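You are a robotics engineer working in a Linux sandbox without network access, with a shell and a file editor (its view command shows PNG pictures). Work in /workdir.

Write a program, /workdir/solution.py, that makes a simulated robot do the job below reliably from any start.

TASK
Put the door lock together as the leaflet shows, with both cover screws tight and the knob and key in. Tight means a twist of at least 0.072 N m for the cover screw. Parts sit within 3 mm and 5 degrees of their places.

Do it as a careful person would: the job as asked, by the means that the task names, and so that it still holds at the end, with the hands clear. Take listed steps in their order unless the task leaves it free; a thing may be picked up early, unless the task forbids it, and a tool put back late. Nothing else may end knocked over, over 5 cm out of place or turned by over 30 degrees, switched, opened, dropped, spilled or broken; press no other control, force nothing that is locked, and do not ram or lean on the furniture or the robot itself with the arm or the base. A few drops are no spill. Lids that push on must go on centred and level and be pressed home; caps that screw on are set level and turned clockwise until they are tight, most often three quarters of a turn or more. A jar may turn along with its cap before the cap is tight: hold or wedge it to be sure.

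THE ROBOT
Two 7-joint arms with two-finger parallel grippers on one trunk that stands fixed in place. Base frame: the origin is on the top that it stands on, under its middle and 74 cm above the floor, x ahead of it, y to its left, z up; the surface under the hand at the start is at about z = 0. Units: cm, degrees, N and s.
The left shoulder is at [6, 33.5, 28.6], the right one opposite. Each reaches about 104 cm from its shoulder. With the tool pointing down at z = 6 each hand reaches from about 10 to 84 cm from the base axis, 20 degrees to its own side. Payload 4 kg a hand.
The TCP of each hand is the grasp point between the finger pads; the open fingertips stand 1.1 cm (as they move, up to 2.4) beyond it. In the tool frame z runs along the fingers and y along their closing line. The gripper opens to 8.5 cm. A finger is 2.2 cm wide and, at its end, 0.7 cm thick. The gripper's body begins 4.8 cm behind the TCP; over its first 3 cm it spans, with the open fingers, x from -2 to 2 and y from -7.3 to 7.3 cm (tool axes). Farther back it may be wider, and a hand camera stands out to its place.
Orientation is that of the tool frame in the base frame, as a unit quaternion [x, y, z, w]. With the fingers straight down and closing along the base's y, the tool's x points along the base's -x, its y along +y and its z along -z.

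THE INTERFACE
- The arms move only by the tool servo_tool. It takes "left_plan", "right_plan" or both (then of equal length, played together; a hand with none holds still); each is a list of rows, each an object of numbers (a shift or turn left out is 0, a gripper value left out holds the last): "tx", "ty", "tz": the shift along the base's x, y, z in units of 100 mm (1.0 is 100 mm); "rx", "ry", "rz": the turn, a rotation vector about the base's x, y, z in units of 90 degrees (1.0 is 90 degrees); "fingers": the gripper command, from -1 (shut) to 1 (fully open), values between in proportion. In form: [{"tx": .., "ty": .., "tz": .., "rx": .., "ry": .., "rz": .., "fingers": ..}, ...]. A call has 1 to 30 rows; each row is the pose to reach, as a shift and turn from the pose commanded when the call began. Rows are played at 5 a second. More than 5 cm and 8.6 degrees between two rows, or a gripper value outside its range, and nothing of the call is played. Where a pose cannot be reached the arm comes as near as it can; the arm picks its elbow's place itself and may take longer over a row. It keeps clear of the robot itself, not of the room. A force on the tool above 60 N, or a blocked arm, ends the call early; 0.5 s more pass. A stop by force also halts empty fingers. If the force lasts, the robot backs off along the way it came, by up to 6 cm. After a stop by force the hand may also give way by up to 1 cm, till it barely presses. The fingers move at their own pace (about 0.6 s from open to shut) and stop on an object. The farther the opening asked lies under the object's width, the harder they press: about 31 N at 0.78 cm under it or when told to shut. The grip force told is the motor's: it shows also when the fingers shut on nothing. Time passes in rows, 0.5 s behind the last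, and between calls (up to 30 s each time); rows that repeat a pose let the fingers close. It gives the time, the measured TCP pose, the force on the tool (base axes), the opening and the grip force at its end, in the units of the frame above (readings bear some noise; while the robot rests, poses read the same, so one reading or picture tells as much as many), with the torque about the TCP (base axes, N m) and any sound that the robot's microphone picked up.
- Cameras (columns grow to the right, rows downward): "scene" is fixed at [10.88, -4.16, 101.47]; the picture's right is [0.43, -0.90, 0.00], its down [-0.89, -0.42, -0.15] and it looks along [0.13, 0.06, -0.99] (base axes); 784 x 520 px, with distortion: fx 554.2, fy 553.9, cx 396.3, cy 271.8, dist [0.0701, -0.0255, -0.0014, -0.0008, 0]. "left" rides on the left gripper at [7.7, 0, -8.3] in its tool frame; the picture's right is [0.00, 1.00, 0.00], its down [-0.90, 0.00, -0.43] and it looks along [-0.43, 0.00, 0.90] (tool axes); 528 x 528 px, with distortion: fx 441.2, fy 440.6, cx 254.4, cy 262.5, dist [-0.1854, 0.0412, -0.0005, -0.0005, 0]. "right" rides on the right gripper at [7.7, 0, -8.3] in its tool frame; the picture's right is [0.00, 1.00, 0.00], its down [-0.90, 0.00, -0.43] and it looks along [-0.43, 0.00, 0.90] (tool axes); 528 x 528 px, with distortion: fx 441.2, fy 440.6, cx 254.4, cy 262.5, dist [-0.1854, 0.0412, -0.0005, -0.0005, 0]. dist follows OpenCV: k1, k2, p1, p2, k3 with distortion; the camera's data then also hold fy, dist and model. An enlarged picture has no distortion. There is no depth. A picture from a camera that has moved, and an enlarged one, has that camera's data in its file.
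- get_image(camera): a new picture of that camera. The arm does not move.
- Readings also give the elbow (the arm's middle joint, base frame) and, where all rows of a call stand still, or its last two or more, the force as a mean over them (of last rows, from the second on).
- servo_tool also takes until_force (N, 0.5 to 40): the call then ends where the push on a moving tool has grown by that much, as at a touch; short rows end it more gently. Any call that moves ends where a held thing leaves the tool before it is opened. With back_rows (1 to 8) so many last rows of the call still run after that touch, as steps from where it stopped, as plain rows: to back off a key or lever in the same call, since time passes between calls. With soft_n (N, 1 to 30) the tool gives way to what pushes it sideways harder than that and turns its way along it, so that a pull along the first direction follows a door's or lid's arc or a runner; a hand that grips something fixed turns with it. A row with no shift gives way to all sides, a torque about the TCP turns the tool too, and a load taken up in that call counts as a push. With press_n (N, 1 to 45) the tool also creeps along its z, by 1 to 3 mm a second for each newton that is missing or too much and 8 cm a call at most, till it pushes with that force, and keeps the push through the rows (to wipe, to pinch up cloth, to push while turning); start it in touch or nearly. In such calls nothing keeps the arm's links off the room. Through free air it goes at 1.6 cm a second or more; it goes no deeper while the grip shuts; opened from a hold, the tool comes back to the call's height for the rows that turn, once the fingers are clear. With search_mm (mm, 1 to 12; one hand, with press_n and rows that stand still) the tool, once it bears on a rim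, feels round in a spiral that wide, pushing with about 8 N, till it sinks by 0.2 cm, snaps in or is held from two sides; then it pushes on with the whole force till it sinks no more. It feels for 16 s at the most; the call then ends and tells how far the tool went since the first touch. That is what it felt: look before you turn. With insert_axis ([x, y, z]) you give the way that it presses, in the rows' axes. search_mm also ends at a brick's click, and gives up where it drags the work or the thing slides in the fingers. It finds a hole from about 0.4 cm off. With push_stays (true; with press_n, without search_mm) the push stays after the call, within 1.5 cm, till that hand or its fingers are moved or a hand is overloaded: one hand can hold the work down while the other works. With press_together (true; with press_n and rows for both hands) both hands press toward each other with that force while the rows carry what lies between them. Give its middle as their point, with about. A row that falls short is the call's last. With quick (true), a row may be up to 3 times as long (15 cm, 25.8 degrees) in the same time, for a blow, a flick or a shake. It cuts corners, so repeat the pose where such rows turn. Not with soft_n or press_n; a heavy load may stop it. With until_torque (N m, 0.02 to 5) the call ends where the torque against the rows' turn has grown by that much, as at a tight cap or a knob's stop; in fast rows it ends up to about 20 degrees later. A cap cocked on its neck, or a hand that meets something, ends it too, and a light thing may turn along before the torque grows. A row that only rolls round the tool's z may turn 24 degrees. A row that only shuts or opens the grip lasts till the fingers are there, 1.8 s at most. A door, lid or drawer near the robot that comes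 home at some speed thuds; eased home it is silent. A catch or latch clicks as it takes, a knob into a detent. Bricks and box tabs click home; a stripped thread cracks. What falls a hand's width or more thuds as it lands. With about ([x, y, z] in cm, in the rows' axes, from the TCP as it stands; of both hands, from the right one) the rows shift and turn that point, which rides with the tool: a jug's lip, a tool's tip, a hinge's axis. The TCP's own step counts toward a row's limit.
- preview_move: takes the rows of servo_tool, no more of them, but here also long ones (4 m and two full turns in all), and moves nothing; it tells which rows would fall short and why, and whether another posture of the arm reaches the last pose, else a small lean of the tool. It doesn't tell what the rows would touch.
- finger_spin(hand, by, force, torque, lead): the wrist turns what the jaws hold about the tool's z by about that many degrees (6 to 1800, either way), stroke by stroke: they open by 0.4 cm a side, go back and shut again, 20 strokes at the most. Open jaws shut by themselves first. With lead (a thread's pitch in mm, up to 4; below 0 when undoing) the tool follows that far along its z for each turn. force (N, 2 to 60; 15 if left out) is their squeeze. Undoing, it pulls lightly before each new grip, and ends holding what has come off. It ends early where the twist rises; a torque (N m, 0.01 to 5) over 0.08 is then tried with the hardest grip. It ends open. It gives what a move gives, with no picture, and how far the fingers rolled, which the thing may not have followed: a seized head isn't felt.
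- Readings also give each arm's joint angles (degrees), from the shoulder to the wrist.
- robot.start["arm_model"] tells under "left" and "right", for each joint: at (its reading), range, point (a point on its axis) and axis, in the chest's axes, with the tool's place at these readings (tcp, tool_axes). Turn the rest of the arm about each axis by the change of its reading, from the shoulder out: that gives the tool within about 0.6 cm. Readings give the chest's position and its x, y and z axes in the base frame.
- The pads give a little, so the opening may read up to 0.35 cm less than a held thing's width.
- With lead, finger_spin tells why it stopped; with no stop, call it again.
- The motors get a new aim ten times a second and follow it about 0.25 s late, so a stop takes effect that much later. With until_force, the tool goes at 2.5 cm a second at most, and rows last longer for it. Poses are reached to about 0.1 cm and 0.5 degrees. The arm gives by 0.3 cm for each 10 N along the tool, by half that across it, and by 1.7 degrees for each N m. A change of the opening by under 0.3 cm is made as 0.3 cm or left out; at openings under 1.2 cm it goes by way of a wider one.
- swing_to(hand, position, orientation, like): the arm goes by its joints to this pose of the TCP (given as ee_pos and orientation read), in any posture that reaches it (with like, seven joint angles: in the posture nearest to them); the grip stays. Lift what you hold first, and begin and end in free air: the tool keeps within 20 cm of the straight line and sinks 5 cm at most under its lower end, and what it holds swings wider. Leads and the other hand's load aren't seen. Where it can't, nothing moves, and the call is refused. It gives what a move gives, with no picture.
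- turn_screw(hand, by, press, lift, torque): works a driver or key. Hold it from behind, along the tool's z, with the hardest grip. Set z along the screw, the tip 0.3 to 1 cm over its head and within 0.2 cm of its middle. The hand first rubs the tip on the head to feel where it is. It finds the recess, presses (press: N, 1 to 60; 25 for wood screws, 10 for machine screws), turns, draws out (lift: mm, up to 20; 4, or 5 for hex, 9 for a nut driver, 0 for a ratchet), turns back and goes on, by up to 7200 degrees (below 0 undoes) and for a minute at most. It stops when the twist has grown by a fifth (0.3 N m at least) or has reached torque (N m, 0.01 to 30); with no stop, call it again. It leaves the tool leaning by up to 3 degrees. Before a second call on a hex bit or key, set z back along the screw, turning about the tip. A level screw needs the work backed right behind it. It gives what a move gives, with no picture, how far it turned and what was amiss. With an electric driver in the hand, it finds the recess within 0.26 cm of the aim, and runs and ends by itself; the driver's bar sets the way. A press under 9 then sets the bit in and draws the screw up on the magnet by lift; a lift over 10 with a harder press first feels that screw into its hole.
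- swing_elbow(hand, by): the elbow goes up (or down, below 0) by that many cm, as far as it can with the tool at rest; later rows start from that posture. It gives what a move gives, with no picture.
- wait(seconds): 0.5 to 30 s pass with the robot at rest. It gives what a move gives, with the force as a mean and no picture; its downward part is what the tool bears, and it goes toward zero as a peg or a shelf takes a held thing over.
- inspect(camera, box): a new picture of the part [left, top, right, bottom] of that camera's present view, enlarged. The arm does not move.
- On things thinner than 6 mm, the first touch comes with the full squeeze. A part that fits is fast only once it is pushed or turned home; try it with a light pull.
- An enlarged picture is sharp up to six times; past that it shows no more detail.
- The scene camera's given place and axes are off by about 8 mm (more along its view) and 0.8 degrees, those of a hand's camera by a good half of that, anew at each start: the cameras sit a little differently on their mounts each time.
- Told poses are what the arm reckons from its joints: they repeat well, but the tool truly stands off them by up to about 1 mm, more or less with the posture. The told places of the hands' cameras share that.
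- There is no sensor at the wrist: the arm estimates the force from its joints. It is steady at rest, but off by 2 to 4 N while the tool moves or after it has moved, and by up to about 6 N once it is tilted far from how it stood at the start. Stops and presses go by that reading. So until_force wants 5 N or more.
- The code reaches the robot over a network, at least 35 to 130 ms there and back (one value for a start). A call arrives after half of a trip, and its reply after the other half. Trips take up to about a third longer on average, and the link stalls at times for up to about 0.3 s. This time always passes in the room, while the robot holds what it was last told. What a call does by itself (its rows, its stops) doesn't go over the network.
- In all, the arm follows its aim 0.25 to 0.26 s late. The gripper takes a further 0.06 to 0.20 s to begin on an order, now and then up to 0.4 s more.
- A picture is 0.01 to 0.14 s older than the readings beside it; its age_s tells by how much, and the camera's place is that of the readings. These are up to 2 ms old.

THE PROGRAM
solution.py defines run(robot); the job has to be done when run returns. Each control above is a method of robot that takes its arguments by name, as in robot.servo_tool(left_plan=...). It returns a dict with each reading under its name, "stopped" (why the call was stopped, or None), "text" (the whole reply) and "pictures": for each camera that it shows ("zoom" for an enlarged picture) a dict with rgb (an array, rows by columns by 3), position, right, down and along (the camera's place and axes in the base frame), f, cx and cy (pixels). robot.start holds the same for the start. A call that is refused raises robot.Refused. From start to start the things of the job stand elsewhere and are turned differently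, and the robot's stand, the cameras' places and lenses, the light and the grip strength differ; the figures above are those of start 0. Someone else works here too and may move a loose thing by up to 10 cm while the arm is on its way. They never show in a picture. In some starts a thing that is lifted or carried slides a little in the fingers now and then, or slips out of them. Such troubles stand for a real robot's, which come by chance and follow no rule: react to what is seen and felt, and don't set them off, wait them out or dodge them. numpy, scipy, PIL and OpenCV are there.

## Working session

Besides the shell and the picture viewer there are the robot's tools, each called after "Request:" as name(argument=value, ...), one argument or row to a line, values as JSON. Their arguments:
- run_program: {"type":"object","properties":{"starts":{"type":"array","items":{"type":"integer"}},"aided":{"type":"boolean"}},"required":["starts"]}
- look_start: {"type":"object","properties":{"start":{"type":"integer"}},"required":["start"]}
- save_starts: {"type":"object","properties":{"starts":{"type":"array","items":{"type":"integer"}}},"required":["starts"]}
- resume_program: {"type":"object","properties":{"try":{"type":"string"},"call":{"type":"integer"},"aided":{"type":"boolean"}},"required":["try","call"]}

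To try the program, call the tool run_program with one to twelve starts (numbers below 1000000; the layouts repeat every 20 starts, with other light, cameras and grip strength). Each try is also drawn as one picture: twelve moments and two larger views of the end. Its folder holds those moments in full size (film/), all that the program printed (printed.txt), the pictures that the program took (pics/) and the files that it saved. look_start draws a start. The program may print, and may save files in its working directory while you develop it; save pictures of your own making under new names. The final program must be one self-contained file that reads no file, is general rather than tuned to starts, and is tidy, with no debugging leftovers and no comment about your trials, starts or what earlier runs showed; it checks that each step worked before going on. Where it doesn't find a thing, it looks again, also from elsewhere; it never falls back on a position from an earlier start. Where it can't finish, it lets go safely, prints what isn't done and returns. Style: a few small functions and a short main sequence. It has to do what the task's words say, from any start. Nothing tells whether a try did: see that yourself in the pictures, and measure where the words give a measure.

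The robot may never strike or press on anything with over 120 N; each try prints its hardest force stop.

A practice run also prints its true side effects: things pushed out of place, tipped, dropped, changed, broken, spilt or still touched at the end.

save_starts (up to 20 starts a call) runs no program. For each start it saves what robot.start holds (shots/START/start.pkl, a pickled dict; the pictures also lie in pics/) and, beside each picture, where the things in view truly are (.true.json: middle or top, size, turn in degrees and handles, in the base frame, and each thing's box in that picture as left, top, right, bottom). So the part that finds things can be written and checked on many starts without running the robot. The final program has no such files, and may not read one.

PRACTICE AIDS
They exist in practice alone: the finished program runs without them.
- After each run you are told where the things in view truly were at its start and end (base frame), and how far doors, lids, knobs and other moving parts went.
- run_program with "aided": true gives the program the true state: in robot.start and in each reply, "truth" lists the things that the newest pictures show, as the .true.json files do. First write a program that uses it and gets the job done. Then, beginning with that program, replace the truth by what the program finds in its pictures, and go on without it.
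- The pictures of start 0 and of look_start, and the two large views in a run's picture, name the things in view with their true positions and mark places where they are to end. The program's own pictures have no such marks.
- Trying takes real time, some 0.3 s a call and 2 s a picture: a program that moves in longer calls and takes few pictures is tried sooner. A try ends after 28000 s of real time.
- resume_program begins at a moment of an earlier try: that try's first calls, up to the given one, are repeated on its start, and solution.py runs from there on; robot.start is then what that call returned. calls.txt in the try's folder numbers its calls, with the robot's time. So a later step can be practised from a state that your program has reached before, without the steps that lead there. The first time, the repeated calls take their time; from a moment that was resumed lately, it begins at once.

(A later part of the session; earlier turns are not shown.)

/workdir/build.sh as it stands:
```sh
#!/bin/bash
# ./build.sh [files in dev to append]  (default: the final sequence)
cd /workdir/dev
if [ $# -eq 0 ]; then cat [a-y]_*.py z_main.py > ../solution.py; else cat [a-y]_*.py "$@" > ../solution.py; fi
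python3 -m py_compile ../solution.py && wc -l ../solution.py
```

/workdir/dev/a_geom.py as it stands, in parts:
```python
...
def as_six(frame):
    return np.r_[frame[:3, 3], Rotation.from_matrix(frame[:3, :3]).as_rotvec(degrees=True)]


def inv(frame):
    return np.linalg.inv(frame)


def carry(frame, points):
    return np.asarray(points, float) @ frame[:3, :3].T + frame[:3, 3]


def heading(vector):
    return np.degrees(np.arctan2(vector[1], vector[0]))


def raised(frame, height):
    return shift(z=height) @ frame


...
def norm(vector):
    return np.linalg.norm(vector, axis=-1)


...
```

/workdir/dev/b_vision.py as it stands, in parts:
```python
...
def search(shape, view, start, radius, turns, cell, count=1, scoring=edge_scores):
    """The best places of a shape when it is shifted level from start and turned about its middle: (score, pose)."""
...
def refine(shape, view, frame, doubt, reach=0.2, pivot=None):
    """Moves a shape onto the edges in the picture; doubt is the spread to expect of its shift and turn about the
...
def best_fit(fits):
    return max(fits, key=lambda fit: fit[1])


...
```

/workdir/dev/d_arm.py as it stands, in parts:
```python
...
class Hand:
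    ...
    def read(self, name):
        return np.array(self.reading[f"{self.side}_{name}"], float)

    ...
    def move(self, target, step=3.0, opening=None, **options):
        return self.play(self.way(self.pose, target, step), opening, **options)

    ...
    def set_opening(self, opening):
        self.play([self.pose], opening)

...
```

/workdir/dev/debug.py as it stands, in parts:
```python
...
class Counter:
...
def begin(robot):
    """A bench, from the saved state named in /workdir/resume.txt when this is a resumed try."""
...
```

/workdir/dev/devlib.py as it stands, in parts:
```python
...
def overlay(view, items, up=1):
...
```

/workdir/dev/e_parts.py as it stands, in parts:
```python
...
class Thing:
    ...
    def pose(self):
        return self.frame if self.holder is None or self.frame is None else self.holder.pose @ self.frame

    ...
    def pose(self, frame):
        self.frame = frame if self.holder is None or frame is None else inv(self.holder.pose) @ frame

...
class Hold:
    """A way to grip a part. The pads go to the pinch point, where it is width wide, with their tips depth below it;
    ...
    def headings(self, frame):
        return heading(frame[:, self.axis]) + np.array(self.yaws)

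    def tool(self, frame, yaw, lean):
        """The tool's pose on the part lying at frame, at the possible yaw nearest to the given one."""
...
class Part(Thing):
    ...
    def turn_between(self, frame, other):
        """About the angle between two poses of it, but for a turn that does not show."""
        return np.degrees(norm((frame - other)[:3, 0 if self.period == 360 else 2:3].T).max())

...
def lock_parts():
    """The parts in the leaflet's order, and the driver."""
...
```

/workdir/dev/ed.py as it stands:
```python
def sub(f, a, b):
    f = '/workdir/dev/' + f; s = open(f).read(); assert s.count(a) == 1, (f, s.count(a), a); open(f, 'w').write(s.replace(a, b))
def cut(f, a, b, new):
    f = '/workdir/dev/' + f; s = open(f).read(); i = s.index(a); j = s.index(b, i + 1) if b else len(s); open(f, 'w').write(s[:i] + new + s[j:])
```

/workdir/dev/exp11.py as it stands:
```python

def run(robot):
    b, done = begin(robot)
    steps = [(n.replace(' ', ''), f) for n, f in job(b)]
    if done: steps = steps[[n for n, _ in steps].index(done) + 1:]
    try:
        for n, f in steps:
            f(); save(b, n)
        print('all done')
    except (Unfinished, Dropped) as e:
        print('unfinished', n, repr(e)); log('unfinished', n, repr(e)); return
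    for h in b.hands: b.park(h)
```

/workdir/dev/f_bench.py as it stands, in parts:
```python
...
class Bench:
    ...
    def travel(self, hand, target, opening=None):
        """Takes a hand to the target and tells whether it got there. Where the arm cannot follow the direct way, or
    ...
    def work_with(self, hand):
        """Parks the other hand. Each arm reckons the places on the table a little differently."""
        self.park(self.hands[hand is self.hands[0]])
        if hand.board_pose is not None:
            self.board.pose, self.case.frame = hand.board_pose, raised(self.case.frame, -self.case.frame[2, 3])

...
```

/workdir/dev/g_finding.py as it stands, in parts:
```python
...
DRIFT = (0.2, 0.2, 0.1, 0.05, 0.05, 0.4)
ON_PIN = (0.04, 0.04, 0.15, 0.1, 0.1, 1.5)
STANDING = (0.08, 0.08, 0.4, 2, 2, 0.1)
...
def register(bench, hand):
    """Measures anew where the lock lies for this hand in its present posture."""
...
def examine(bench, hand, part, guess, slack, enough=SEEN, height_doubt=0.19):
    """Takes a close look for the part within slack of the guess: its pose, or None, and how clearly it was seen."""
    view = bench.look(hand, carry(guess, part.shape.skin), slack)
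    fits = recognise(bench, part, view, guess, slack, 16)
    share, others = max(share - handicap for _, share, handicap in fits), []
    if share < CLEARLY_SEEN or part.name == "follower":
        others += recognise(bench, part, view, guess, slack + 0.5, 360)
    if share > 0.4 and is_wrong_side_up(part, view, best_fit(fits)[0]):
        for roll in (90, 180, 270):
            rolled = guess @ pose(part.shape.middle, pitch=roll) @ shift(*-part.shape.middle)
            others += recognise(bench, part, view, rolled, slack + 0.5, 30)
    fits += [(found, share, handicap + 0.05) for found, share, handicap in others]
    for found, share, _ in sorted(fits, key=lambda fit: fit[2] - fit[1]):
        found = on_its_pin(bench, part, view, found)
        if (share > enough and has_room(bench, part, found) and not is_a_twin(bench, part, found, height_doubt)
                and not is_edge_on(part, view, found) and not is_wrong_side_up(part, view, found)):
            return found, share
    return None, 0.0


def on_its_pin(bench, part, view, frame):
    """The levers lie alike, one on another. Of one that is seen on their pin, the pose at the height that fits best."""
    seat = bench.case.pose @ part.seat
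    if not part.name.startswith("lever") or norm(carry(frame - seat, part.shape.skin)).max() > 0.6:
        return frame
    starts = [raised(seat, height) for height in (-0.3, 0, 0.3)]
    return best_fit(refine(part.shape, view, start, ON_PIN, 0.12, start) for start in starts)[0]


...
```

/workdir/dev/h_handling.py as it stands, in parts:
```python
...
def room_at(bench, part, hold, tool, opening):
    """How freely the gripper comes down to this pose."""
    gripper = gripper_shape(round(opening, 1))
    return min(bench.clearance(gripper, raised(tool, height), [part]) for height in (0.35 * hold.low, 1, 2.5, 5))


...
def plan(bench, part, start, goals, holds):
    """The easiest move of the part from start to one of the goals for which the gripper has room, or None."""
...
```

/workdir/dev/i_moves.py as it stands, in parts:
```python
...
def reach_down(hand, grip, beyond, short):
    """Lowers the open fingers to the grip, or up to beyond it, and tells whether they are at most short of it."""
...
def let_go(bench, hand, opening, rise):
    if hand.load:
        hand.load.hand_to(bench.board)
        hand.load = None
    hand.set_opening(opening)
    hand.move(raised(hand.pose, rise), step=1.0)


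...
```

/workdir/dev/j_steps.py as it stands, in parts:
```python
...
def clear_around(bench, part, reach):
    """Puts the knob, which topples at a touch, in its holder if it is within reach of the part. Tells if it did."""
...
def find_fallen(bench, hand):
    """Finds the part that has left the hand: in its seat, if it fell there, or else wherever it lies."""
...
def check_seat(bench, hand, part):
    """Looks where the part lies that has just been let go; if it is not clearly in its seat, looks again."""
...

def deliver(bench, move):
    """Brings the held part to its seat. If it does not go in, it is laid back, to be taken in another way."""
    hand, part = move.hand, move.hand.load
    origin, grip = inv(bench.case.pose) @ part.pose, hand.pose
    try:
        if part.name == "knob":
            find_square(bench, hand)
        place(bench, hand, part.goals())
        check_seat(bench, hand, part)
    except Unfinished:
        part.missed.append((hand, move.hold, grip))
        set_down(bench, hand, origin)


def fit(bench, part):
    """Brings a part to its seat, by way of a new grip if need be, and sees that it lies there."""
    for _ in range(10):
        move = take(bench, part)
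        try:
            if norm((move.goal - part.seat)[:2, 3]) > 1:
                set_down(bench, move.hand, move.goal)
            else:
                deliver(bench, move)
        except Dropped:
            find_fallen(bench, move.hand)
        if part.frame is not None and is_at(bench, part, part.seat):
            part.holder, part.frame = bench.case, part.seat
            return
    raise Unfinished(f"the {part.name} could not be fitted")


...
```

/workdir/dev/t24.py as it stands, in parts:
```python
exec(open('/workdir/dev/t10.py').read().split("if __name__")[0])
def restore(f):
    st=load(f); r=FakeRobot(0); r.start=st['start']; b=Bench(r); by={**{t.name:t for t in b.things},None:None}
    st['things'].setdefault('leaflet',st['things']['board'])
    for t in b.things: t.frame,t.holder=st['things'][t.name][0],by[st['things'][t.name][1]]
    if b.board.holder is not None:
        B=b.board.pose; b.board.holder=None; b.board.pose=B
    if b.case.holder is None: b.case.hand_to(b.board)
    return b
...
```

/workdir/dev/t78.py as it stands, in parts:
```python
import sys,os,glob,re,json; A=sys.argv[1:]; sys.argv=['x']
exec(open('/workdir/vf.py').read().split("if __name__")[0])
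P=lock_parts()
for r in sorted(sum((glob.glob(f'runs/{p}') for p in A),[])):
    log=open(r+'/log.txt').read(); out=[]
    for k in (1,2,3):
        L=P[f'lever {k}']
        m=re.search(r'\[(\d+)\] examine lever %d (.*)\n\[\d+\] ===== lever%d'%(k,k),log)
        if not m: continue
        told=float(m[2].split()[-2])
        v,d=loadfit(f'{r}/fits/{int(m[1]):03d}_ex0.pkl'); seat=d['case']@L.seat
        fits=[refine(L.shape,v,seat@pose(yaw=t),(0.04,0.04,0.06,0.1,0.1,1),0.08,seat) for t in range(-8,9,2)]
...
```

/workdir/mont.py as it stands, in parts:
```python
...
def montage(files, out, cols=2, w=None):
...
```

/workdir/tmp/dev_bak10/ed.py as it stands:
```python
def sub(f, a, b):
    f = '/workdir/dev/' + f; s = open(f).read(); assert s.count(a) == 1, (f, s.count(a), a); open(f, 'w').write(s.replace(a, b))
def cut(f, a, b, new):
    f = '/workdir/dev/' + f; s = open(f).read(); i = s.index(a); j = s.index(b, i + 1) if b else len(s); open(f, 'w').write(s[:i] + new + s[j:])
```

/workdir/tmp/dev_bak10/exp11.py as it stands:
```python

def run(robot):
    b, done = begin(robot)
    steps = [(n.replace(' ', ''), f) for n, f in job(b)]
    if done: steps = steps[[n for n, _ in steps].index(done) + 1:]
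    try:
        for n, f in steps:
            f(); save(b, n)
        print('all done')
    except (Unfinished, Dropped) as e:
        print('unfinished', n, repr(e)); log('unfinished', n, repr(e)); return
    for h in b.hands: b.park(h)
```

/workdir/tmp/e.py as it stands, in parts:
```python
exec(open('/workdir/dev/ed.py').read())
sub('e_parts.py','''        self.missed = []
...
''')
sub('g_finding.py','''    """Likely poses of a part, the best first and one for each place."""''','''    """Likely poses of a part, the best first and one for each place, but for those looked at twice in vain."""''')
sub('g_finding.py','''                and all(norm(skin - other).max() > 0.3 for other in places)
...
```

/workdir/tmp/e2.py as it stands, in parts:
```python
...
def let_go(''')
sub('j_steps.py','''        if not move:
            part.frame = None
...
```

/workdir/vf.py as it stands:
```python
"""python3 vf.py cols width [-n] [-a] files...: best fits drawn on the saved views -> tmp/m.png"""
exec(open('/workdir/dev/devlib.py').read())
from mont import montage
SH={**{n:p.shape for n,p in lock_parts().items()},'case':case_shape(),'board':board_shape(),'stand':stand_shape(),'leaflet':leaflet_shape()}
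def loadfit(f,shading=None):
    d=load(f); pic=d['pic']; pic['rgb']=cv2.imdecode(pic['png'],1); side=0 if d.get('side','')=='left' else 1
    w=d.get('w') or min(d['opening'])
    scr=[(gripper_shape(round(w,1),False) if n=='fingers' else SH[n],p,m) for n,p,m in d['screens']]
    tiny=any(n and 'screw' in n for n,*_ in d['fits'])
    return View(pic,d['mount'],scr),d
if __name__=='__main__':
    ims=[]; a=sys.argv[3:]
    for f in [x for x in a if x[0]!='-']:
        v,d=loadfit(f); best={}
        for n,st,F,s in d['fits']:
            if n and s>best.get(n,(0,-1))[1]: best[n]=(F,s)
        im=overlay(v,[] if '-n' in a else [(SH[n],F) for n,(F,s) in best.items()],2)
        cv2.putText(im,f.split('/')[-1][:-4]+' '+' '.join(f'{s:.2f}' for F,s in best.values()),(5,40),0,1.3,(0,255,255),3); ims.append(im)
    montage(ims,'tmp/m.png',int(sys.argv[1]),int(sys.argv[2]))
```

View /workdir/tmp/m.png

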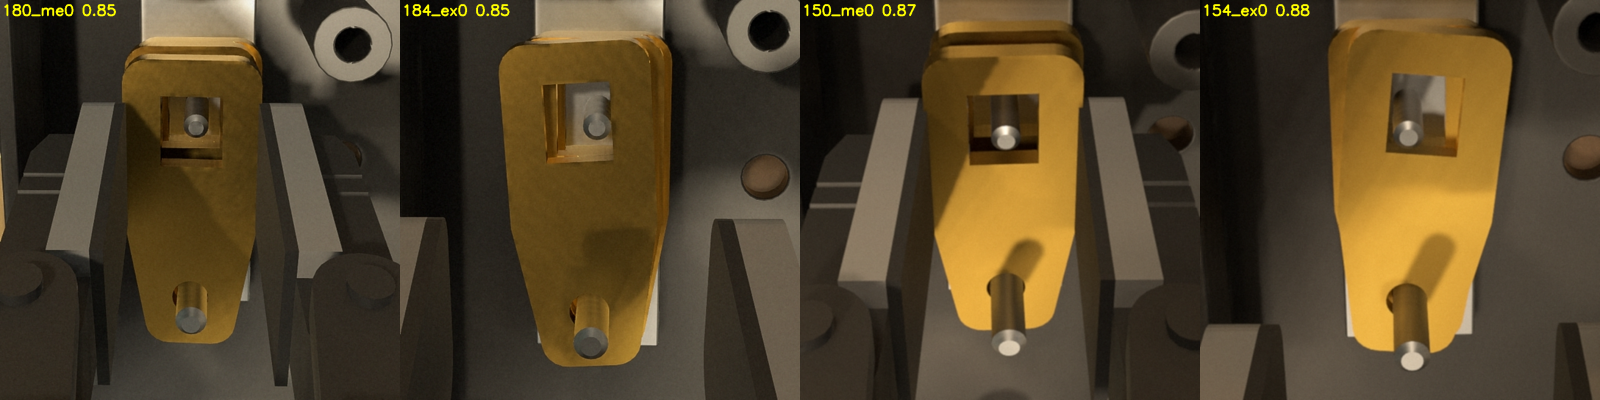

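```bash
cd /workdir; python3 - <<'E'
exec(open('/workdir/dev/ed.py').read())
sub('g_finding.py','''def on_its_pin(bench, part, view, frame):
    """The levers lie alike, one on another. Of one that is seen on their pin, the pose at the height that fits best."""
    seat = bench.case.pose @ part.seat
    if not part.name.startswith("lever") or norm(carry(frame - seat, part.shape.skin)).max() > 0.6:
        return frame
    starts = [raised(seat, height) for height in (-0.3, 0, 0.3)]
    return best_fit(refine(part.shape, view, start, ON_PIN, 0.12, start) for start in starts)[0]
''','''def is_on_pin(bench, part, frame):
    """Whether this is the pose of a lever on the levers' pin."""
    off = carry(frame - bench.case.pose @ part.seat, part.shape.skin)
    return part.name.startswith("lever") and norm(off).max() < 0.65


def fit_on_pin(bench, part, view):
    """The levers lie alike, one on another. Of one that is seen on their pin, the height and turn that fit best."""
    starts = [bench.case.pose @ part.seat @ pose((0, 0, height), turn)
              for height in (-0.3, 0, 0.3) for turn in range(-6, 7, 2)]
    return best_fit(refine(part.shape, view, start, ON_PIN, 0.08, start) for start in starts)[0]
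''')
sub('g_finding.py','''        found = on_its_pin(bench, part, view, found)
''','''        found = fit_on_pin(bench, part, view) if is_on_pin(bench, part, found) else found
''')
sub('g_finding.py','ON_PIN = (0.04, 0.04, 0.15, 0.1, 0.1, 1.5)','ON_PIN = (0.04, 0.04, 0.1, 0.1, 0.1, 1)')
sub('j_steps.py','''def deliver(bench, move):
''','''def straighten(bench, lever):
    """Shuts the fingers on the free end of a lever that lies turned on its pin, and looks at it again."""
    holds = [Hold((0, y, 0.15), 2.2, 0.22, leans=(0, 10, -10), rough=rank) for rank, y in enumerate((3.3, 2.8, 2.3))]
    for _ in range(3):
        seat = bench.case.pose @ lever.seat
        if lever.frame is None or not is_on_pin(bench, lever, lever.pose) or lever.turn_between(seat, lever.pose) < 2.5:
            return
        if move := plan(bench, lever, seat, [(0, lever.seat)], holds):
            bench.work_with(hand := move.hand)
            bench.travel(hand, raised(move.tool(seat), 4), move.opening)
            register(bench, hand)
            hand.move(raised(move.tool(bench.case.pose @ lever.seat), 2), step=1.0)
            if reach_down(hand, move.tool(bench.case.pose @ lever.seat), 0, 0.15):
                hand.set_opening(0)
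            let_go(bench, hand, move.opening, 6)
            check_seat(bench, hand, lever)


def deliver(bench, move):
''')
sub('j_steps.py','''            find_fallen(bench, move.hand)
        if part.frame''','''            find_fallen(bench, move.hand)
        straighten(bench, part)
        if part.frame''')
E
./build.sh; cat > dev/t79.py <<'E'
import sys,os,glob,re,json; A=sys.argv[1:]; sys.argv=['x']
exec(open('/workdir/vf.py').read().split("if __name__")[0])
P=lock_parts()
class Bn: pass
for r in sorted(sum((glob.glob(f'runs/{p}') for p in A),[])):
    log=open(r+'/log.txt').read(); out=[]
    for k in (1,2,3):
        L=P[f'lever {k}']
        m=re.search(r'\[(\d+)\] examine lever %d (.*)\n\[\d+\] ===== lever%d'%(k,k),log)
        if not m: continue
        v,d=loadfit(f'{r}/fits/{int(m[1]):03d}_ex0.pkl'); seat=d['case']@L.seat
        b=Bn(); b.case=Bn(); b.case.pose=d['case']
        F=inv(seat)@fit_on_pin(b,L,v); s='%4.1f z%5.2f'%(heading(F[:,0]),F[2,3])
        if k<3:
            N=P[f'lever {k+1}']; F=inv(seat)@fit_on_pin(b,N,v); s+=' (%5.2f)'%F[2,3]
        out.append(s)
    print(r[5:].replace('start',''),' | '.join(out),flush=True)
E
timeout 300 python3 dev/t79.py '056_*' '052_*' '050_*'; cat > dev/t80.py <<'E'
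exec(open('/workdir/dev/t24.py').read().split("if __name__=='__main__':\n    b=restore")[0])
holds = [Hold((0, y, 0.15), 2.2, 0.22, leans=(0, 10, -10), rough=rank) for rank, y in enumerate((3.3, 2.8, 2.3))]
for k in (1,2,3):
    b=restore(f'runs/056_start82/state_lever{k}.pkl'); L=b.parts[f'lever {k}']; seat=b.case.pose@L.seat
    m=plan(b,L,seat,[(0,L.seat)],holds); print(k,m and (m.hold.pinch,m.hand.side,m.yaw,m.lean,m.opening,m.cost))
    print([[round(room_at(b,L,h,h.tool(seat,y,0),w),2) for w in (1.9,2.8,3.1,3.8)] for h in holds for y in h.headings(seat)[:1]])
E
timeout 100 python3 dev/t80.py
```

```text
2013 ../solution.py
050_66  0.1 z 0.01 ( 0.01) |  0.1 z 0.03 ( 0.03) |  0.2 z 0.03
050_69 -0.0 z 0.01 ( 0.01) |  0.1 z-0.27 ( 0.18) |  0.2 z 0.00
050_70 -0.2 z 0.14 ( 0.14) | -0.1 z-0.02 (-0.00) |  0.1 z 0.01
050_71 -0.3 z 0.01 ( 0.01) |  0.1 z 0.02 ( 0.02) | -0.3 z 0.05
050_72 -0.1 z 0.00 ( 0.00) | -0.0 z-0.02 (-0.01) |  0.1 z-0.03
050_73 -0.4 z 0.02 ( 0.02) |  0.4 z-0.04 (-0.01) | -0.1 z 0.01
050_74  0.3 z-0.01 (-0.01) |  0.2 z-0.01 (-0.01) |  0.5 z-0.02
050_75  0.1 z-0.00 (-0.00) | -0.1 z 0.00 ( 0.00) | -0.2 z 0.01
052_61  0.2 z 0.00 ( 0.00) |  0.4 z 0.06 ( 0.06) | -0.5 z 0.03
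052_62 -0.1 z 0.03 ( 0.03) |  0.7 z 0.01 ( 0.01) | -0.1 z-0.02
052_64 
052_65 -0.0 z 0.00 ( 0.00) |  0.1 z 0.01 ( 0.01) |  0.1 z 0.02
052_76 -0.0 z 0.02 ( 0.02) | -5.4 z 0.01 ( 0.01) | -2.0 z 0.03
052_77  0.1 z-0.00 (-0.00) |  0.3 z 0.02 ( 0.02) |  0.2 z 0.01
052_78 -0.3 z 0.00 ( 0.00) | -0.3 z 0.00 ( 0.00) | -0.3 z 0.01
052_79 -0.1 z-0.00 (-0.00) | -0.2 z 0.10 ( 0.10) |  0.5 z 0.03
056_81 -0.4 z-0.01 (-0.01) | -1.2 z-0.31 (-0.02) |  0.3 z 0.00
056_82  0.3 z-0.01 (-0.01) |  0.3 z-0.02 (-0.02) |  3.9 z-0.02
056_83 -0.3 z-0.02 (-0.00) | -0.2 z-0.00 (-0.00) | -0.4 z 0.01
056_84  0.1 z 0.01 ( 0.01) |  0.2 z-0.01 (-0.01) |  0.1 z-0.00
056_85  0.4 z 0.01 ( 0.01) |  0.4 z 0.02 ( 0.02) |  0.4 z 0.00
056_86  0.0 z 0.00 ( 0.00) | -0.6 z 0.02 ( 0.02) |  0.4 z 0.03
056_87 -0.1 z-0.01 (-0.01) |  0.2 z 0.00 ( 0.00) | -0.9 z 0.02
056_88 -0.4 z 0.02 ( 0.02) | -0.1 z 0.00 ( 0.00) |  0.2 z 0.01
1 ((0, 2.8, 0.15), 'left', np.float64(89.99156863296142), 0, 2.8000000000000003, np.float64(2.2811056681257775))
[[np.float64(-0.39), np.float64(-0.33), np.float64(-0.39), np.float64(-0.43)], [np.float64(0.04), np.float64(0.04), np.float64(-0.04), np.float64(-0.3)], [np.float64(0.09), np.float64(0.11), np.float64(-0.04), np.float64(-0.3)]]
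2 ((0, 3.3, 0.15), 'left', np.float64(89.85535450137196), 10, 2.8000000000000003, np.float64(2.148690496240139))
[[np.float64(-0.39), np.float64(-0.24), np.float64(-0.39), np.float64(-0.41)], [np.float64(-0.08), np.float64(0.04), np.float64(-0.04), np.float64(-0.3)], [np.float64(-0.08), np.float64(0.11), np.float64(-0.04), np.float64(-0.3)]]
3 ((0, 3.3, 0.15), 'left', np.float64(89.8546837276503), 10, 2.8000000000000003, np.float64(2.1390134806891834))
[[np.float64(-0.31), np.float64(-0.24), np.float64(-0.39), np.float64(-0.34)], [np.float64(-0.08), np.float64(0.04), np.float64(-0.04), np.float64(-0.17)], [np.float64(-0.08), np.float64(0.11), np.float64(-0.04), np.float64(-0.17)]]
```

```bash
cd /workdir; python3 - <<'E'
exec(open('/workdir/dev/ed.py').read())
sub('g_finding.py','''    starts = [bench.case.pose @ part.seat @ pose((0, 0, height), turn)
              for height in (-0.3, 0, 0.3) for turn in range(-6, 7, 2)]
    return best_fit(refine(part.shape, view, start, ON_PIN, 0.08, start) for start in starts)[0]
''','''    seat = bench.case.pose @ part.seat
    starts = [raised(seat, -0.3), raised(seat, 0.3), *(seat @ pose(yaw=turn) for turn in range(-6, 7, 2))]
    return best_fit(refine(part.shape, view, start, ON_PIN, 0.12, start) for start in starts)[0]
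''')
sub('g_finding.py','ON_PIN = (0.04, 0.04, 0.1, 0.1, 0.1, 1)','ON_PIN = (0.04, 0.04, 0.15, 0.1, 0.1, 1.5)')
E
./build.sh; timeout 300 python3 dev/t79.py '056_*' '052_*' '050_*' '048_*'; grep -n "def case_shape" -A22 dev/c_shapes.py; grep -n "def lever_shape" -A12 dev/c_shapes.py; head -12 dev/c_shapes.py
```

```text
2013 ../solution.py
048_40  0.0 z-0.02 (-0.02) |  0.2 z 0.01 ( 0.01) | -0.3 z-0.01
048_41  0.1 z 0.01 ( 0.01) |  0.6 z 0.01 ( 0.01) |  0.4 z 0.00
048_42  0.3 z 0.03 ( 0.04) | -0.1 z 0.05 ( 0.06) | -0.1 z 0.05
048_43 -0.4 z-0.00 (-0.00) |  0.1 z 0.02 ( 0.02) |  0.2 z 0.01
048_44  0.0 z-0.00 (-0.00) | -0.2 z 0.00 ( 0.00) |  1.2 z 0.01
048_45  0.2 z-0.02 (-0.02) | -0.0 z 0.02 ( 0.02) | -0.4 z-0.01
048_47  0.2 z 0.01 ( 0.01) | -0.3 z-0.01 (-0.01) | -0.0 z-0.02
048_48  0.2 z 0.07 ( 0.07) | -0.1 z 0.02 ( 0.02) | -0.0 z 0.06
050_66  0.1 z 0.01 ( 0.02) |  0.1 z 0.03 ( 0.03) |  0.3 z 0.03
050_69 -0.0 z 0.01 ( 0.01) |  0.1 z-0.26 ( 0.12) |  0.2 z 0.10
050_70 -0.0 z 0.04 ( 0.04) |  0.0 z 0.03 ( 0.03) |  0.2 z 0.00
050_71 -0.3 z-0.01 ( 0.00) | -0.1 z 0.03 ( 0.06) | -0.3 z 0.03
050_72 -0.0 z 0.00 ( 0.00) | -0.0 z-0.02 (-0.01) |  0.0 z-0.03
050_73 -0.5 z 0.03 ( 0.02) |  0.4 z-0.01 (-0.01) |  0.3 z 0.01
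050_74  0.3 z-0.00 (-0.00) |  0.2 z-0.01 (-0.01) |  0.4 z-0.01
050_75  0.1 z-0.00 (-0.00) | -0.1 z 0.00 ( 0.00) | -0.2 z 0.01
052_61  0.2 z 0.00 ( 0.00) |  0.4 z 0.03 ( 0.03) | -0.2 z 0.02
052_62 -0.2 z 0.03 ( 0.04) |  0.3 z 0.04 ( 0.06) | -0.2 z-0.00
052_64 
052_65 -0.0 z 0.00 ( 0.01) |  0.1 z 0.01 ( 0.01) |  0.1 z 0.02
052_76  0.0 z 0.02 ( 0.02) | -5.4 z 0.01 (-0.06) | -2.1 z 0.03
052_77  0.1 z 0.00 ( 0.00) |  0.3 z 0.02 ( 0.02) |  0.2 z 0.01
052_78 -0.3 z 0.00 ( 0.00) | -0.2 z 0.00 ( 0.00) | -0.3 z 0.01
052_79 -0.2 z 0.00 ( 0.00) | -0.0 z 0.02 ( 0.03) |  0.5 z 0.03
056_81 -0.4 z-0.01 (-0.01) | -0.6 z-0.01 (-0.01) |  0.3 z 0.08
056_82  0.3 z-0.01 (-0.01) |  0.3 z-0.02 (-0.03) |  3.9 z-0.02
056_83 -0.3 z-0.01 (-0.00) | -0.2 z-0.00 (-0.00) | -0.4 z 0.01
056_84  0.0 z 0.02 ( 0.02) |  0.1 z-0.01 (-0.01) |  0.1 z-0.00
056_85  0.3 z 0.02 ( 0.02) |  0.4 z 0.02 ( 0.02) |  0.4 z 0.00
056_86  0.2 z-0.01 ( 0.02) | -0.6 z 0.04 ( 0.04) |  0.4 z 0.03
056_87 -0.1 z-0.01 (-0.00) |  0.2 z 0.00 ( 0.00) | -0.9 z 0.02
056_88 -0.5 z 0.02 ( 0.02) |  0.4 z 0.00 ( 0.00) |  0.3 z 0.09
12:def case_shape():
13-    shape = Shape(0.25)
14-    wall = [(-5.5, -7.5), (5.5, -7.5), (5.5, 7.5), (3.38, 7.5), (3.38, 7.21), (5.21, 7.21), (5.21, -7.21),
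15-            (-5.21, -7.21), (-5.21, 7.21), (-3.78, 7.21), (-3.78, 7.5), (-5.5, 7.5)]
16-    shape.loop(wall, RIM)
17-    shape.path(wall[3:11], FLOOR)
18-    for x, y in wall:
19-        shape.line((x, y, FLOOR), (x, y, RIM))
20-    shape.prism(rectangle(-1.03, 1.43, 7.21, 7.5), FLOOR, RIM)
21-    for sides in [(-5.5, -5.21, -7.5, 7.5), (5.21, 5.5, -7.5, 7.5), (-5.5, 5.5, -7.5, -7.21),
22-                  (-5.5, -3.78, 7.21, 7.5), (3.38, 5.5, 7.21, 7.5)]:
23-        shape.slab(rectangle(*sides), 0, RIM)
24-    shape.slab(rectangle(-5.5, 5.5, -7.5, 7.5), 0, FLOOR)
25-    shape.ring(*HUB, 0.76, FLOOR)
26-    shape.ring(*KEYHOLE, 0.38, FLOOR)
27-    for hole in SCREW_HOLES:
28-        shape.post(*hole, 0.59, FLOOR, RIM, rims=[RIM])
29-        shape.ring(*hole, 0.265, RIM)
30-    for pin in (PIVOT, CORNER_PIN):
31-        shape.post(*pin, 0.25, FLOOR, PIN_TOP - 0.1)
32-        shape.ring(*pin, 0.155, PIN_TOP)
33-    for x in (1.42, 2.87):
34-        shape.prism(rectangle(x, x + 0.51, 2.95, 3.7), FLOOR, 1.65)
54:def lever_shape():
55-    shape = Shape(0.12)
56-    side = np.r_[circle(0.364, -0.5, 0.4), [(1.1, 1.4)], circle(0.7, 3.8, 0.4)]
57-    corners = np.r_[side, side * (-1, 1)]
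58-    outline = corners[ConvexHull(corners).vertices]
59-    shape.loop(outline, 0)
60-    shape.loop(outline, 0.3)
61-    shape.slab(outline, 0, 0.3)
62-    shape.ring(0, 0, 0.3, 0.3)
63-    shape.loop(rectangle(-0.5, 0.5, 2.4, 3.6), 0.3)
64-    return shape
65-
66-


# ---------------------------------------------------------------- the lock (z up; the bolts come out toward +y)

FLOOR, RIM, PIN_TOP, PLATE = 0.4, 2.3, 2.9, 0.25
PIVOT, CORNER_PIN, HUB, KEYHOLE = (-2.4, 0.0), (4.2, -6.2), (2.4, -2.7), (0.3, 1.8)
SCREW_HOLES = [(0.0, 4.5), (-3.0, -5.8)]
BOARD_TOP = 1.0
DRIVER_HOME = shift(13, -25, 0.6)


def case_shape():
```

```bash
cd /workdir; grep -B6 "===== lever2" runs/050_start69/log.txt | cut -c1-135;  N=$(grep "===== lever2" runs/050_start69/log.txt | sed 's/\].*//;s/\[//'); cat > dev/t81.py <<E
import sys; sys.argv=['x']
exec(open('/workdir/vf.py').read().split("if __name__")[0])
L=lock_parts()['lever 2']; v,d=loadfit('runs/050_start69/fits/${N}_ex0.pkl'); seat=d['case']@L.seat; ims=[]
for st in [raised(seat, -0.3), raised(seat, 0.3), *(seat @ pose(yaw=turn) for turn in range(-6, 7, 2))]:
    F,s=refine(L.shape,v,st,ON_PIN,0.12,st); print(as_six(inv(seat)@F).round(2),round(s,2)); ims.append(overlay(v,[(L.shape,F)],2))
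montage([ims[0],ims[5],ims[4]],'tmp/m.png',3,480)
E
python3 dev/t81.py
```

```text
[149] creep -0.30 True left [-0.    0.03  0.05] F [ 0.9  3.9 -1.4]
[150] creep 1.31 True left [0.07 0.01 0.03] F [0.3 4.1 0.6]
[151]  reg 0.80 0.80 0.01 -0.02 -0.01 | 0.0 -0.0 0.2
[152] measure 0.81 (5: 0.81) 0.80 hand -0.02 -0.03 -0.04 | -0.1 -0.1 0.1  off 0.05 0.02 0.25 | 0.1 -0.1 0.1 w 2.20
[155]  reg 0.77 0.77 -0.02 -0.00 -0.02 | 0.0 -0.0 -0.0
[156] examine lever 2 r 0.92 (7: 0.94) 0.73 -2.35 0.04 1.34 | -0.0 -0.0 0.8 0.94
[156] ===== lever2 t 265.1
[-0.02  0.01 -0.26  0.    0.01  0.07] 0.87
[0.02 0.03 0.38 0.   0.   0.  ] 0.73
[ 0.03 -0.01  0.07  0.    0.   -5.08] 0.55
[ 0.02 -0.01  0.08  0.   -0.   -2.59] 0.6
[ 0.05  0.03  0.15 -0.02 -0.   -0.08] 0.85
[ 0.05  0.04  0.17 -0.01 -0.    0.83] 0.81
[ 0.05  0.03  0.16 -0.01 -0.    0.95] 0.78
[ 0.04 -0.01  0.07  0.    0.    3.72] 0.51
[ 0.03 -0.02  0.05  0.    0.    5.6 ] 0.49
```

```bash
cd /workdir; python3 - <<'E'
exec(open('/workdir/dev/ed.py').read())
s=open('/workdir/dev/j_steps.py').read()
a=s.index('def straighten'); b=s.index('def deliver')
new='''def is_askew(bench, part):
    """Whether the part is a lever that lies turned on its pin."""
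    return (part.frame is not None and is_on_pin(bench, part, part.pose)
            and part.turn_between(bench.case.pose @ part.seat, part.pose) > 2.5)


def straighten(bench, lever):
    """Lowers the fingers beside a lever that lies askew, shuts them in line with its seat, and looks again."""
    halfway = lever.seat @ pose(yaw=heading((inv(bench.case.pose @ lever.seat) @ lever.pose)[:, 0]) / 2)
    holds = [Hold((0, y, 0.15), 2.2, 0.22, leans=(0, 10, -10), rough=rank) for rank, y in enumerate((2.8, 2.3))]
    if move := plan(bench, lever, bench.case.pose @ halfway, [(0, lever.seat)], holds):
        bench.work_with(hand := move.hand)
        bench.travel(hand, raised(move.tool(bench.case.pose @ halfway), 4), move.opening)
        register(bench, hand)
        hand.move(raised(move.tool(bench.case.pose @ halfway), 2), step=1.0)
        if reach_down(hand, move.tool(bench.case.pose @ halfway), 0, 0.15):
            hand.move(move.tool(bench.case.pose @ lever.seat))
            hand.set_opening(0)
        let_go(bench, hand, move.opening, 6)
        check_seat(bench, hand, lever)


'''
open('/workdir/dev/j_steps.py','w').write(s[:a]+new+s[b:])
sub('j_steps.py','''        straighten(bench, part)
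''','''        for _ in range(3):
            if is_askew(bench, part):
                straighten(bench, part)
''')
E
cat > dev/exp19.py <<'E'
"""dev only: resume just after a lever was let go; look at it and straighten it"""
def run(robot):
    b, done = begin(robot)
    name, side, _ = open('/workdir/part.txt').read().strip().split(',')
    part = b.parts[name]; h = b.hands[int(side)]
    Counter.n = int(open('/workdir/call.txt').read())
    b.work_with(h); part.frame = part.seat
    check_seat(b, h, part)
    for _ in range(3):
        if is_askew(b, part): straighten(b, part)
E
echo -n /workdir/runs/052_start76/state_lever1.pkl > resume.txt; echo 154 > call.txt; echo "lever 2,1,0" > part.txt; ./build.sh debug.py exp19.py
```

```text
2106 ../solution.py
```

Request:
resume_program(
  try="052_start76",
  call=154,
)

```text
start 76: the program ran to its end; ended at 256 s after 21 calls; force stops 0; side effects: none; picture: runs/058_start76/film.png
truly, at the start (base frame, cm): dead bolt middle [18.6, 14.0, 1.9], turned 101.0 degrees; lock lever middle [21.0, 26.2, 2.0], turned -90.0 degrees; lock lever middle [27.2, 26.2, 2.0], turned -90.0 degrees; lock lever middle [33.4, 26.2, 2.0], turned -90.0 degrees; latch follower middle [35.1, 19.5, 2.2], turned 81.0 degrees; spring latch middle [35.0, 35.9, 1.6], turned -137.0 degrees; lock cover middle [23.0, -26.0, 2.9], turned -90.0 degrees; door knob middle [44.4, -20.6, 4.8], turned -23.0 degrees; door key middle [42.7, -2.5, 4.8], turned -90.0 degrees; cover screw middle [38.6, 0.5, 1.3], turned -63.0 degrees; cover screw middle [33.4, -32.6, 1.3], turned -116.0 degrees; electric cross screwdriver middle [41.9, -31.5, 16.9], turned -90.0 degrees; way bar (green end pushed in: it drives in; red: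 o middle [41.4, -31.5, 11.8], slid to 0.5 (shut -0.5, open 0.5); electric cross screwdriver shaft middle [42.0, -31.5, 6.5], turned to -0.0 degrees (shut 0.0, open 360.0); lock leaflet middle [58.7, -6.5, 13.3], turned -90.0 degrees; tool block middle [42.0, -31.5, 4.5], turned -90.0 degrees
truly, at the end (base frame, cm): dead bolt middle [26.5, -2.5, 2.3], turned -90.0 degrees; lock lever middle [21.0, 26.2, 2.0], turned -90.0 degrees; lock lever middle [26.5, -4.9, 2.3], turned -87.0 degrees; lock lever middle [26.6, -4.9, 2.0], turned -90.0 degrees; latch follower middle [35.1, 19.5, 2.2], turned 81.0 degrees; spring latch middle [35.0, 35.9, 1.6], turned -137.0 degrees; lock cover middle [23.0, -26.0, 2.9], turned -90.0 degrees; door knob middle [44.4, -20.6, 4.8], turned -23.0 degrees; door key middle [42.7, -2.5, 4.8], turned -90.0 degrees; cover screw middle [38.6, 0.5, 1.3], turned -63.0 degrees; lock case middle [28.9, -6.5, 2.5], turned -90.0 degrees; lock work board middle [31.5, -6.5, 2.3], turned -90.0 degrees; lock leaflet middle [58.7, -6.5, 13.3], turned -90.0 degrees; tool block middle [42.0, -31.5, 4.5], turned -90.0 degrees; electric cross screwdriver middle [41.9, -31.5, 16.9], turned -90.0 degrees; cross screwdriver middle [29.0, -41.5, 2.5], turned 0.0 degrees
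truly, parts that move: way bar (green end pushed in: it drives in; red: o slides from -5 (shut) to 5 (open) mm: 5 at the start, 5 to 5 on the way, 5 at the end; electric cross screwdriver shaft turns from 0 (shut) to 360 (open) degrees: -0 at the start, -0.2 to -0 on the way, -0.2 at the end
```

```bash
cd /workdir; cat runs/058_start76/log.txt | cut -c1-135; cat runs/058_start76/printed.txt | head; python3 vf.py 4 400 -n $(ls runs/058_start76/fits/*_ex0.pkl) && echo ok
```

```text
[155]  reg 0.81 0.81 -0.01 -0.02 0.02 | 0.0 -0.0 -0.0
[156] examine lever 2 r 0.87 (13: 0.87) 0.34 -2.43 0.03 1.19 | 0.0 0.0 -5.4 0.87
[161]  reg 0.78 0.77 -0.01 0.05 -0.03 | -0.0 0.0 0.0
[162] examine lever 2 r 0.94 (13: 0.95) 0.39 -2.44 0.03 1.20 | 0.0 -0.0 -5.3 0.95
[167]  reg 0.81 0.81 0.00 -0.02 0.03 | 0.0 -0.0 -0.0
[169] creep 1.93 True left [0.03 0.   0.04] F [2.3 0.1 0.8]
[171] shut 2.21 24.9
[174]  reg 0.79 0.79 -0.04 -0.03 -0.02 | 0.0 -0.0 0.1
[175] examine lever 2 r 0.88 (13: 0.88) 0.43 -2.38 -0.00 1.19 | 0.0 -0.0 2.4 0.87
ok
```

```bash
cd /workdir; python3 - <<'E'
exec(open('/workdir/dev/ed.py').read())
sub('j_steps.py','''            hand.set_opening(0)
        let_go(bench, hand, move.opening, 6)''','''            hand.set_opening(move.hold.width + 0.1)
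        let_go(bench, hand, move.opening, 6)''')
sub('j_steps.py','shuts them in line with its seat, and looks again','narrows them in line with its seat, and looks again')
E
./build.sh debug.py exp19.py; grep -n "def set_opening" -A14 dev/d_arm.py
```

```text
2106 ../solution.py
167:    def set_opening(self, opening):
168-        self.play([self.pose], opening)
169-
170-    def run_driver(self):
171-        """Runs the driver in the hand on the screw under its tip and tells whether it ended with the screw tight."""
172-        self.reading = self.robot.turn_screw(hand=self.side, by=3600, press=10, lift=4, torque=0.12)
173-        return "twist has grown" in (self.reading["stopped"] or "")
174-
175-    def aiming_at(self, point, distance, yaw, pitch=0.0):
176-        """The tool's pose that has the point in the middle of the camera's view."""
177-        turned = pose(yaw=yaw, pitch=pitch) @ DOWN
178-        return shift(*(point - carry(turned @ self.eye, (0, 0, distance)))) @ turned
179-
180-    def picture(self, points=None, margin=0.0):
181-        """A picture from the hand's camera, enlarged around the points (base frame) if there are any."""
```

Request:
resume_program(
  try="052_start76",
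  call=154,
)

```text
start 76: the program ran to its end; ended at 255 s after 21 calls; force stops 0; side effects: none; picture: runs/059_start76/film.png
truly, at the start (base frame, cm): dead bolt middle [18.6, 14.0, 1.9], turned 101.0 degrees; lock lever middle [21.0, 26.2, 2.0], turned -90.0 degrees; lock lever middle [27.2, 26.2, 2.0], turned -90.0 degrees; lock lever middle [33.4, 26.2, 2.0], turned -90.0 degrees; latch follower middle [35.1, 19.5, 2.2], turned 81.0 degrees; spring latch middle [35.0, 35.9, 1.6], turned -137.0 degrees; lock cover middle [23.0, -26.0, 2.9], turned -90.0 degrees; door knob middle [44.4, -20.6, 4.8], turned -23.0 degrees; door key middle [42.7, -2.5, 4.8], turned -90.0 degrees; cover screw middle [38.6, 0.5, 1.3], turned -63.0 degrees; cover screw middle [33.4, -32.6, 1.3], turned -116.0 degrees; electric cross screwdriver middle [41.9, -31.5, 16.9], turned -90.0 degrees; way bar (green end pushed in: it drives in; red: o middle [41.4, -31.5, 11.8], slid to 0.5 (shut -0.5, open 0.5); electric cross screwdriver shaft middle [42.0, -31.5, 6.5], turned to -0.0 degrees (shut 0.0, open 360.0); lock leaflet middle [58.7, -6.5, 13.3], turned -90.0 degrees; tool block middle [42.0, -31.5, 4.5], turned -90.0 degrees
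truly, at the end (base frame, cm): dead bolt middle [26.5, -2.5, 2.3], turned -90.0 degrees; lock lever middle [21.0, 26.1, 2.0], turned -90.0 degrees; lock lever middle [26.4, -4.8, 2.3], turned -88.0 degrees; lock lever middle [26.6, -4.8, 2.0], turned -89.0 degrees; latch follower middle [35.1, 19.5, 2.2], turned 81.0 degrees; spring latch middle [35.0, 35.9, 1.6], turned -137.0 degrees; lock cover middle [23.0, -26.0, 2.9], turned -90.0 degrees; door knob middle [44.4, -20.6, 4.8], turned -23.0 degrees; door key middle [42.7, -2.5, 4.8], turned -90.0 degrees; cover screw middle [38.6, 0.5, 1.3], turned -63.0 degrees; lock case middle [28.9, -6.5, 2.5], turned -90.0 degrees; lock work board middle [31.5, -6.5, 2.3], turned -90.0 degrees; lock leaflet middle [58.7, -6.5, 13.3], turned -90.0 degrees; tool block middle [42.0, -31.5, 4.5], turned -90.0 degrees; electric cross screwdriver middle [41.9, -31.5, 16.9], turned -90.0 degrees; cross screwdriver middle [29.0, -41.5, 2.5], turned 0.0 degrees
truly, parts that move: way bar (green end pushed in: it drives in; red: o slides from -5 (shut) to 5 (open) mm: 5 at the start, 5 to 5 on the way, 5 at the end; electric cross screwdriver shaft turns from 0 (shut) to 360 (open) degrees: -0 at the start, -0 to -0 on the way, -0 at the end
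```

```bash
cd /workdir; cat runs/059_start76/log.txt | cut -c1-135; echo -n /workdir/runs/056_start82/state_lever2.pkl > resume.txt; echo 184 > call.txt; echo "lever 3,1,0" > part.txt
```

```text
[155]  reg 0.82 0.82 -0.01 0.00 0.00 | 0.0 -0.0 0.0
[156] examine lever 2 r 0.87 (13: 0.87) 0.36 -2.43 0.03 1.19 | 0.0 0.0 -5.4 0.87
[161]  reg 0.76 0.75 -0.01 0.02 -0.03 | -0.0 0.0 0.0
[162] examine lever 2 r 0.96 (13: 0.96) 0.35 -2.44 0.03 1.21 | 0.0 -0.0 -5.3 0.96
[167]  reg 0.81 0.81 0.00 -0.02 0.02 | 0.0 -0.0 -0.0
[169] creep 1.99 True left [0.01 0.04 0.06] F [4.6 1.  3.1]
[174]  reg 0.81 0.81 -0.03 0.01 0.01 | 0.0 -0.0 0.2
[175] examine lever 2 r 0.82 (13: 0.88) 0.46 -2.44 0.03 1.15 | 0.0 -0.0 1.4 0.88
```

Request:
resume_program(
  try="056_start82",
  call=184,
)

```text
start 82: the program ran to its end; ended at 345 s after 24 calls; force stops 0; side effects: none; picture: runs/060_start82/film.png
truly, at the start (base frame, cm): dead bolt middle [25.6, 14.7, 1.9], turned -130.0 degrees; lock lever middle [26.0, 31.2, 2.0], turned -90.0 degrees; lock lever middle [32.2, 31.2, 2.0], turned -90.0 degrees; lock lever middle [38.4, 31.2, 2.0], turned -90.0 degrees; latch follower middle [47.8, 29.4, 2.2], turned -110.0 degrees; spring latch middle [47.5, 18.5, 1.9], turned -90.0 degrees; lock cover middle [28.0, -21.0, 2.9], turned -90.0 degrees; door knob middle [36.8, 14.1, 4.8], turned 166.0 degrees; door key middle [47.7, 2.5, 4.8], turned -90.0 degrees; cover screw middle [51.2, -11.6, 1.3], turned 86.0 degrees; cover screw middle [47.9, -11.9, 1.3], turned -117.0 degrees; electric cross screwdriver middle [46.9, -26.5, 16.9], turned -90.0 degrees; way bar (green end pushed in: it drives in; red: o middle [46.4, -26.5, 11.8], slid to 0.5 (shut -0.5,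 open 0.5); electric cross screwdriver shaft middle [47.0, -26.5, 6.5], turned to 0.0 degrees (shut 0.0, open 360.0); tool block middle [47.0, -26.5, 4.5], turned -90.0 degrees; lock leaflet middle [63.7, -1.5, 13.3], turned -90.0 degrees
truly, at the end (base frame, cm): dead bolt middle [31.6, 2.6, 2.3], turned -90.0 degrees; lock lever middle [31.5, 0.1, 2.6], turned -89.0 degrees; lock lever middle [31.5, 0.2, 2.3], turned -90.0 degrees; lock lever middle [31.6, 0.2, 2.0], turned -90.0 degrees; spring latch middle [47.5, 18.5, 1.9], turned -90.0 degrees; lock cover middle [28.0, -21.0, 2.9], turned -90.0 degrees; cover screw middle [51.2, -11.6, 1.3], turned 86.0 degrees; cover screw middle [47.9, -11.9, 1.3], turned -117.0 degrees; lock case middle [34.0, -1.5, 2.5], turned -90.0 degrees; lock work board middle [36.5, -1.5, 2.3], turned -90.0 degrees; way bar (green end pushed in: it drives in; red: o middle [46.4, -26.5, 11.8], slid to 0.5 (shut -0.5, open 0.5); lock leaflet middle [63.7, -1.5, 13.3], turned -90.0 degrees; electric cross screwdriver middle [46.9, -26.5, 16.9], turned -90.0 degrees; tool block middle [47.0, -26.5, 4.5], turned -90.0 degrees; orange gym shorts middle [49.5, -59.1, 4.1], its own corners (two of the hem, then the upper outer ends) [[53.2, -61.3, 0.6], [52.4, -53.1, 0.6], [52.0, -51.6, 3.2], [60.6, -60.2, 1.9]], the middle of its top edge [50.9, -52.1, 7.6], 17% lying open; washing tub middle [48.5, -57.5, 5.0], turned -90.0 degrees
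truly, parts that move: way bar (green end pushed in: it drives in; red: o slides from -5 (shut) to 5 (open) mm: 5 at the start, 5 to 5 on the way, 5 at the end; electric cross screwdriver shaft turns from 0 (shut) to 360 (open) degrees: 0 at the start, -0.2 to 0 on the way, -0.2 at the end
```

```bash
cd /workdir; cat runs/060_start82/log.txt | cut -c1-135
```

```text
[185]  reg 0.80 0.80 0.00 0.00 0.03 | 0.0 -0.0 0.0
[186] examine lever 3 r 0.92 (13: 0.93) 0.93 -2.44 0.00 1.45 | 0.0 -0.0 3.9 0.92
[191]  reg 0.82 0.82 0.02 0.01 -0.00 | 0.0 -0.0 -0.0
[192] examine lever 3 r 0.94 (13: 0.94) 0.90 -2.43 0.00 1.44 | 0.0 -0.0 3.9 0.89
[200]  reg 0.83 0.75 -0.05 -0.06 0.02 | -0.0 0.0 0.0
[202] creep 1.90 True left [-0.02 -0.06  0.03] F [ 0.1 -1.6  1.3]
[207]  reg 0.75 0.75 0.00 0.02 0.00 | -0.0 0.0 0.0
[208] examine lever 3 l 0.91 (13: 0.92) 0.63 -2.46 -0.00 1.45 | -0.0 0.0 1.4 0.92
```

```bash
cd /workdir; ./build.sh debug.py exp11.py; awk 'length>120' dev/[a-z]_*.py | head -3
```

```text
2108 ../solution.py
```

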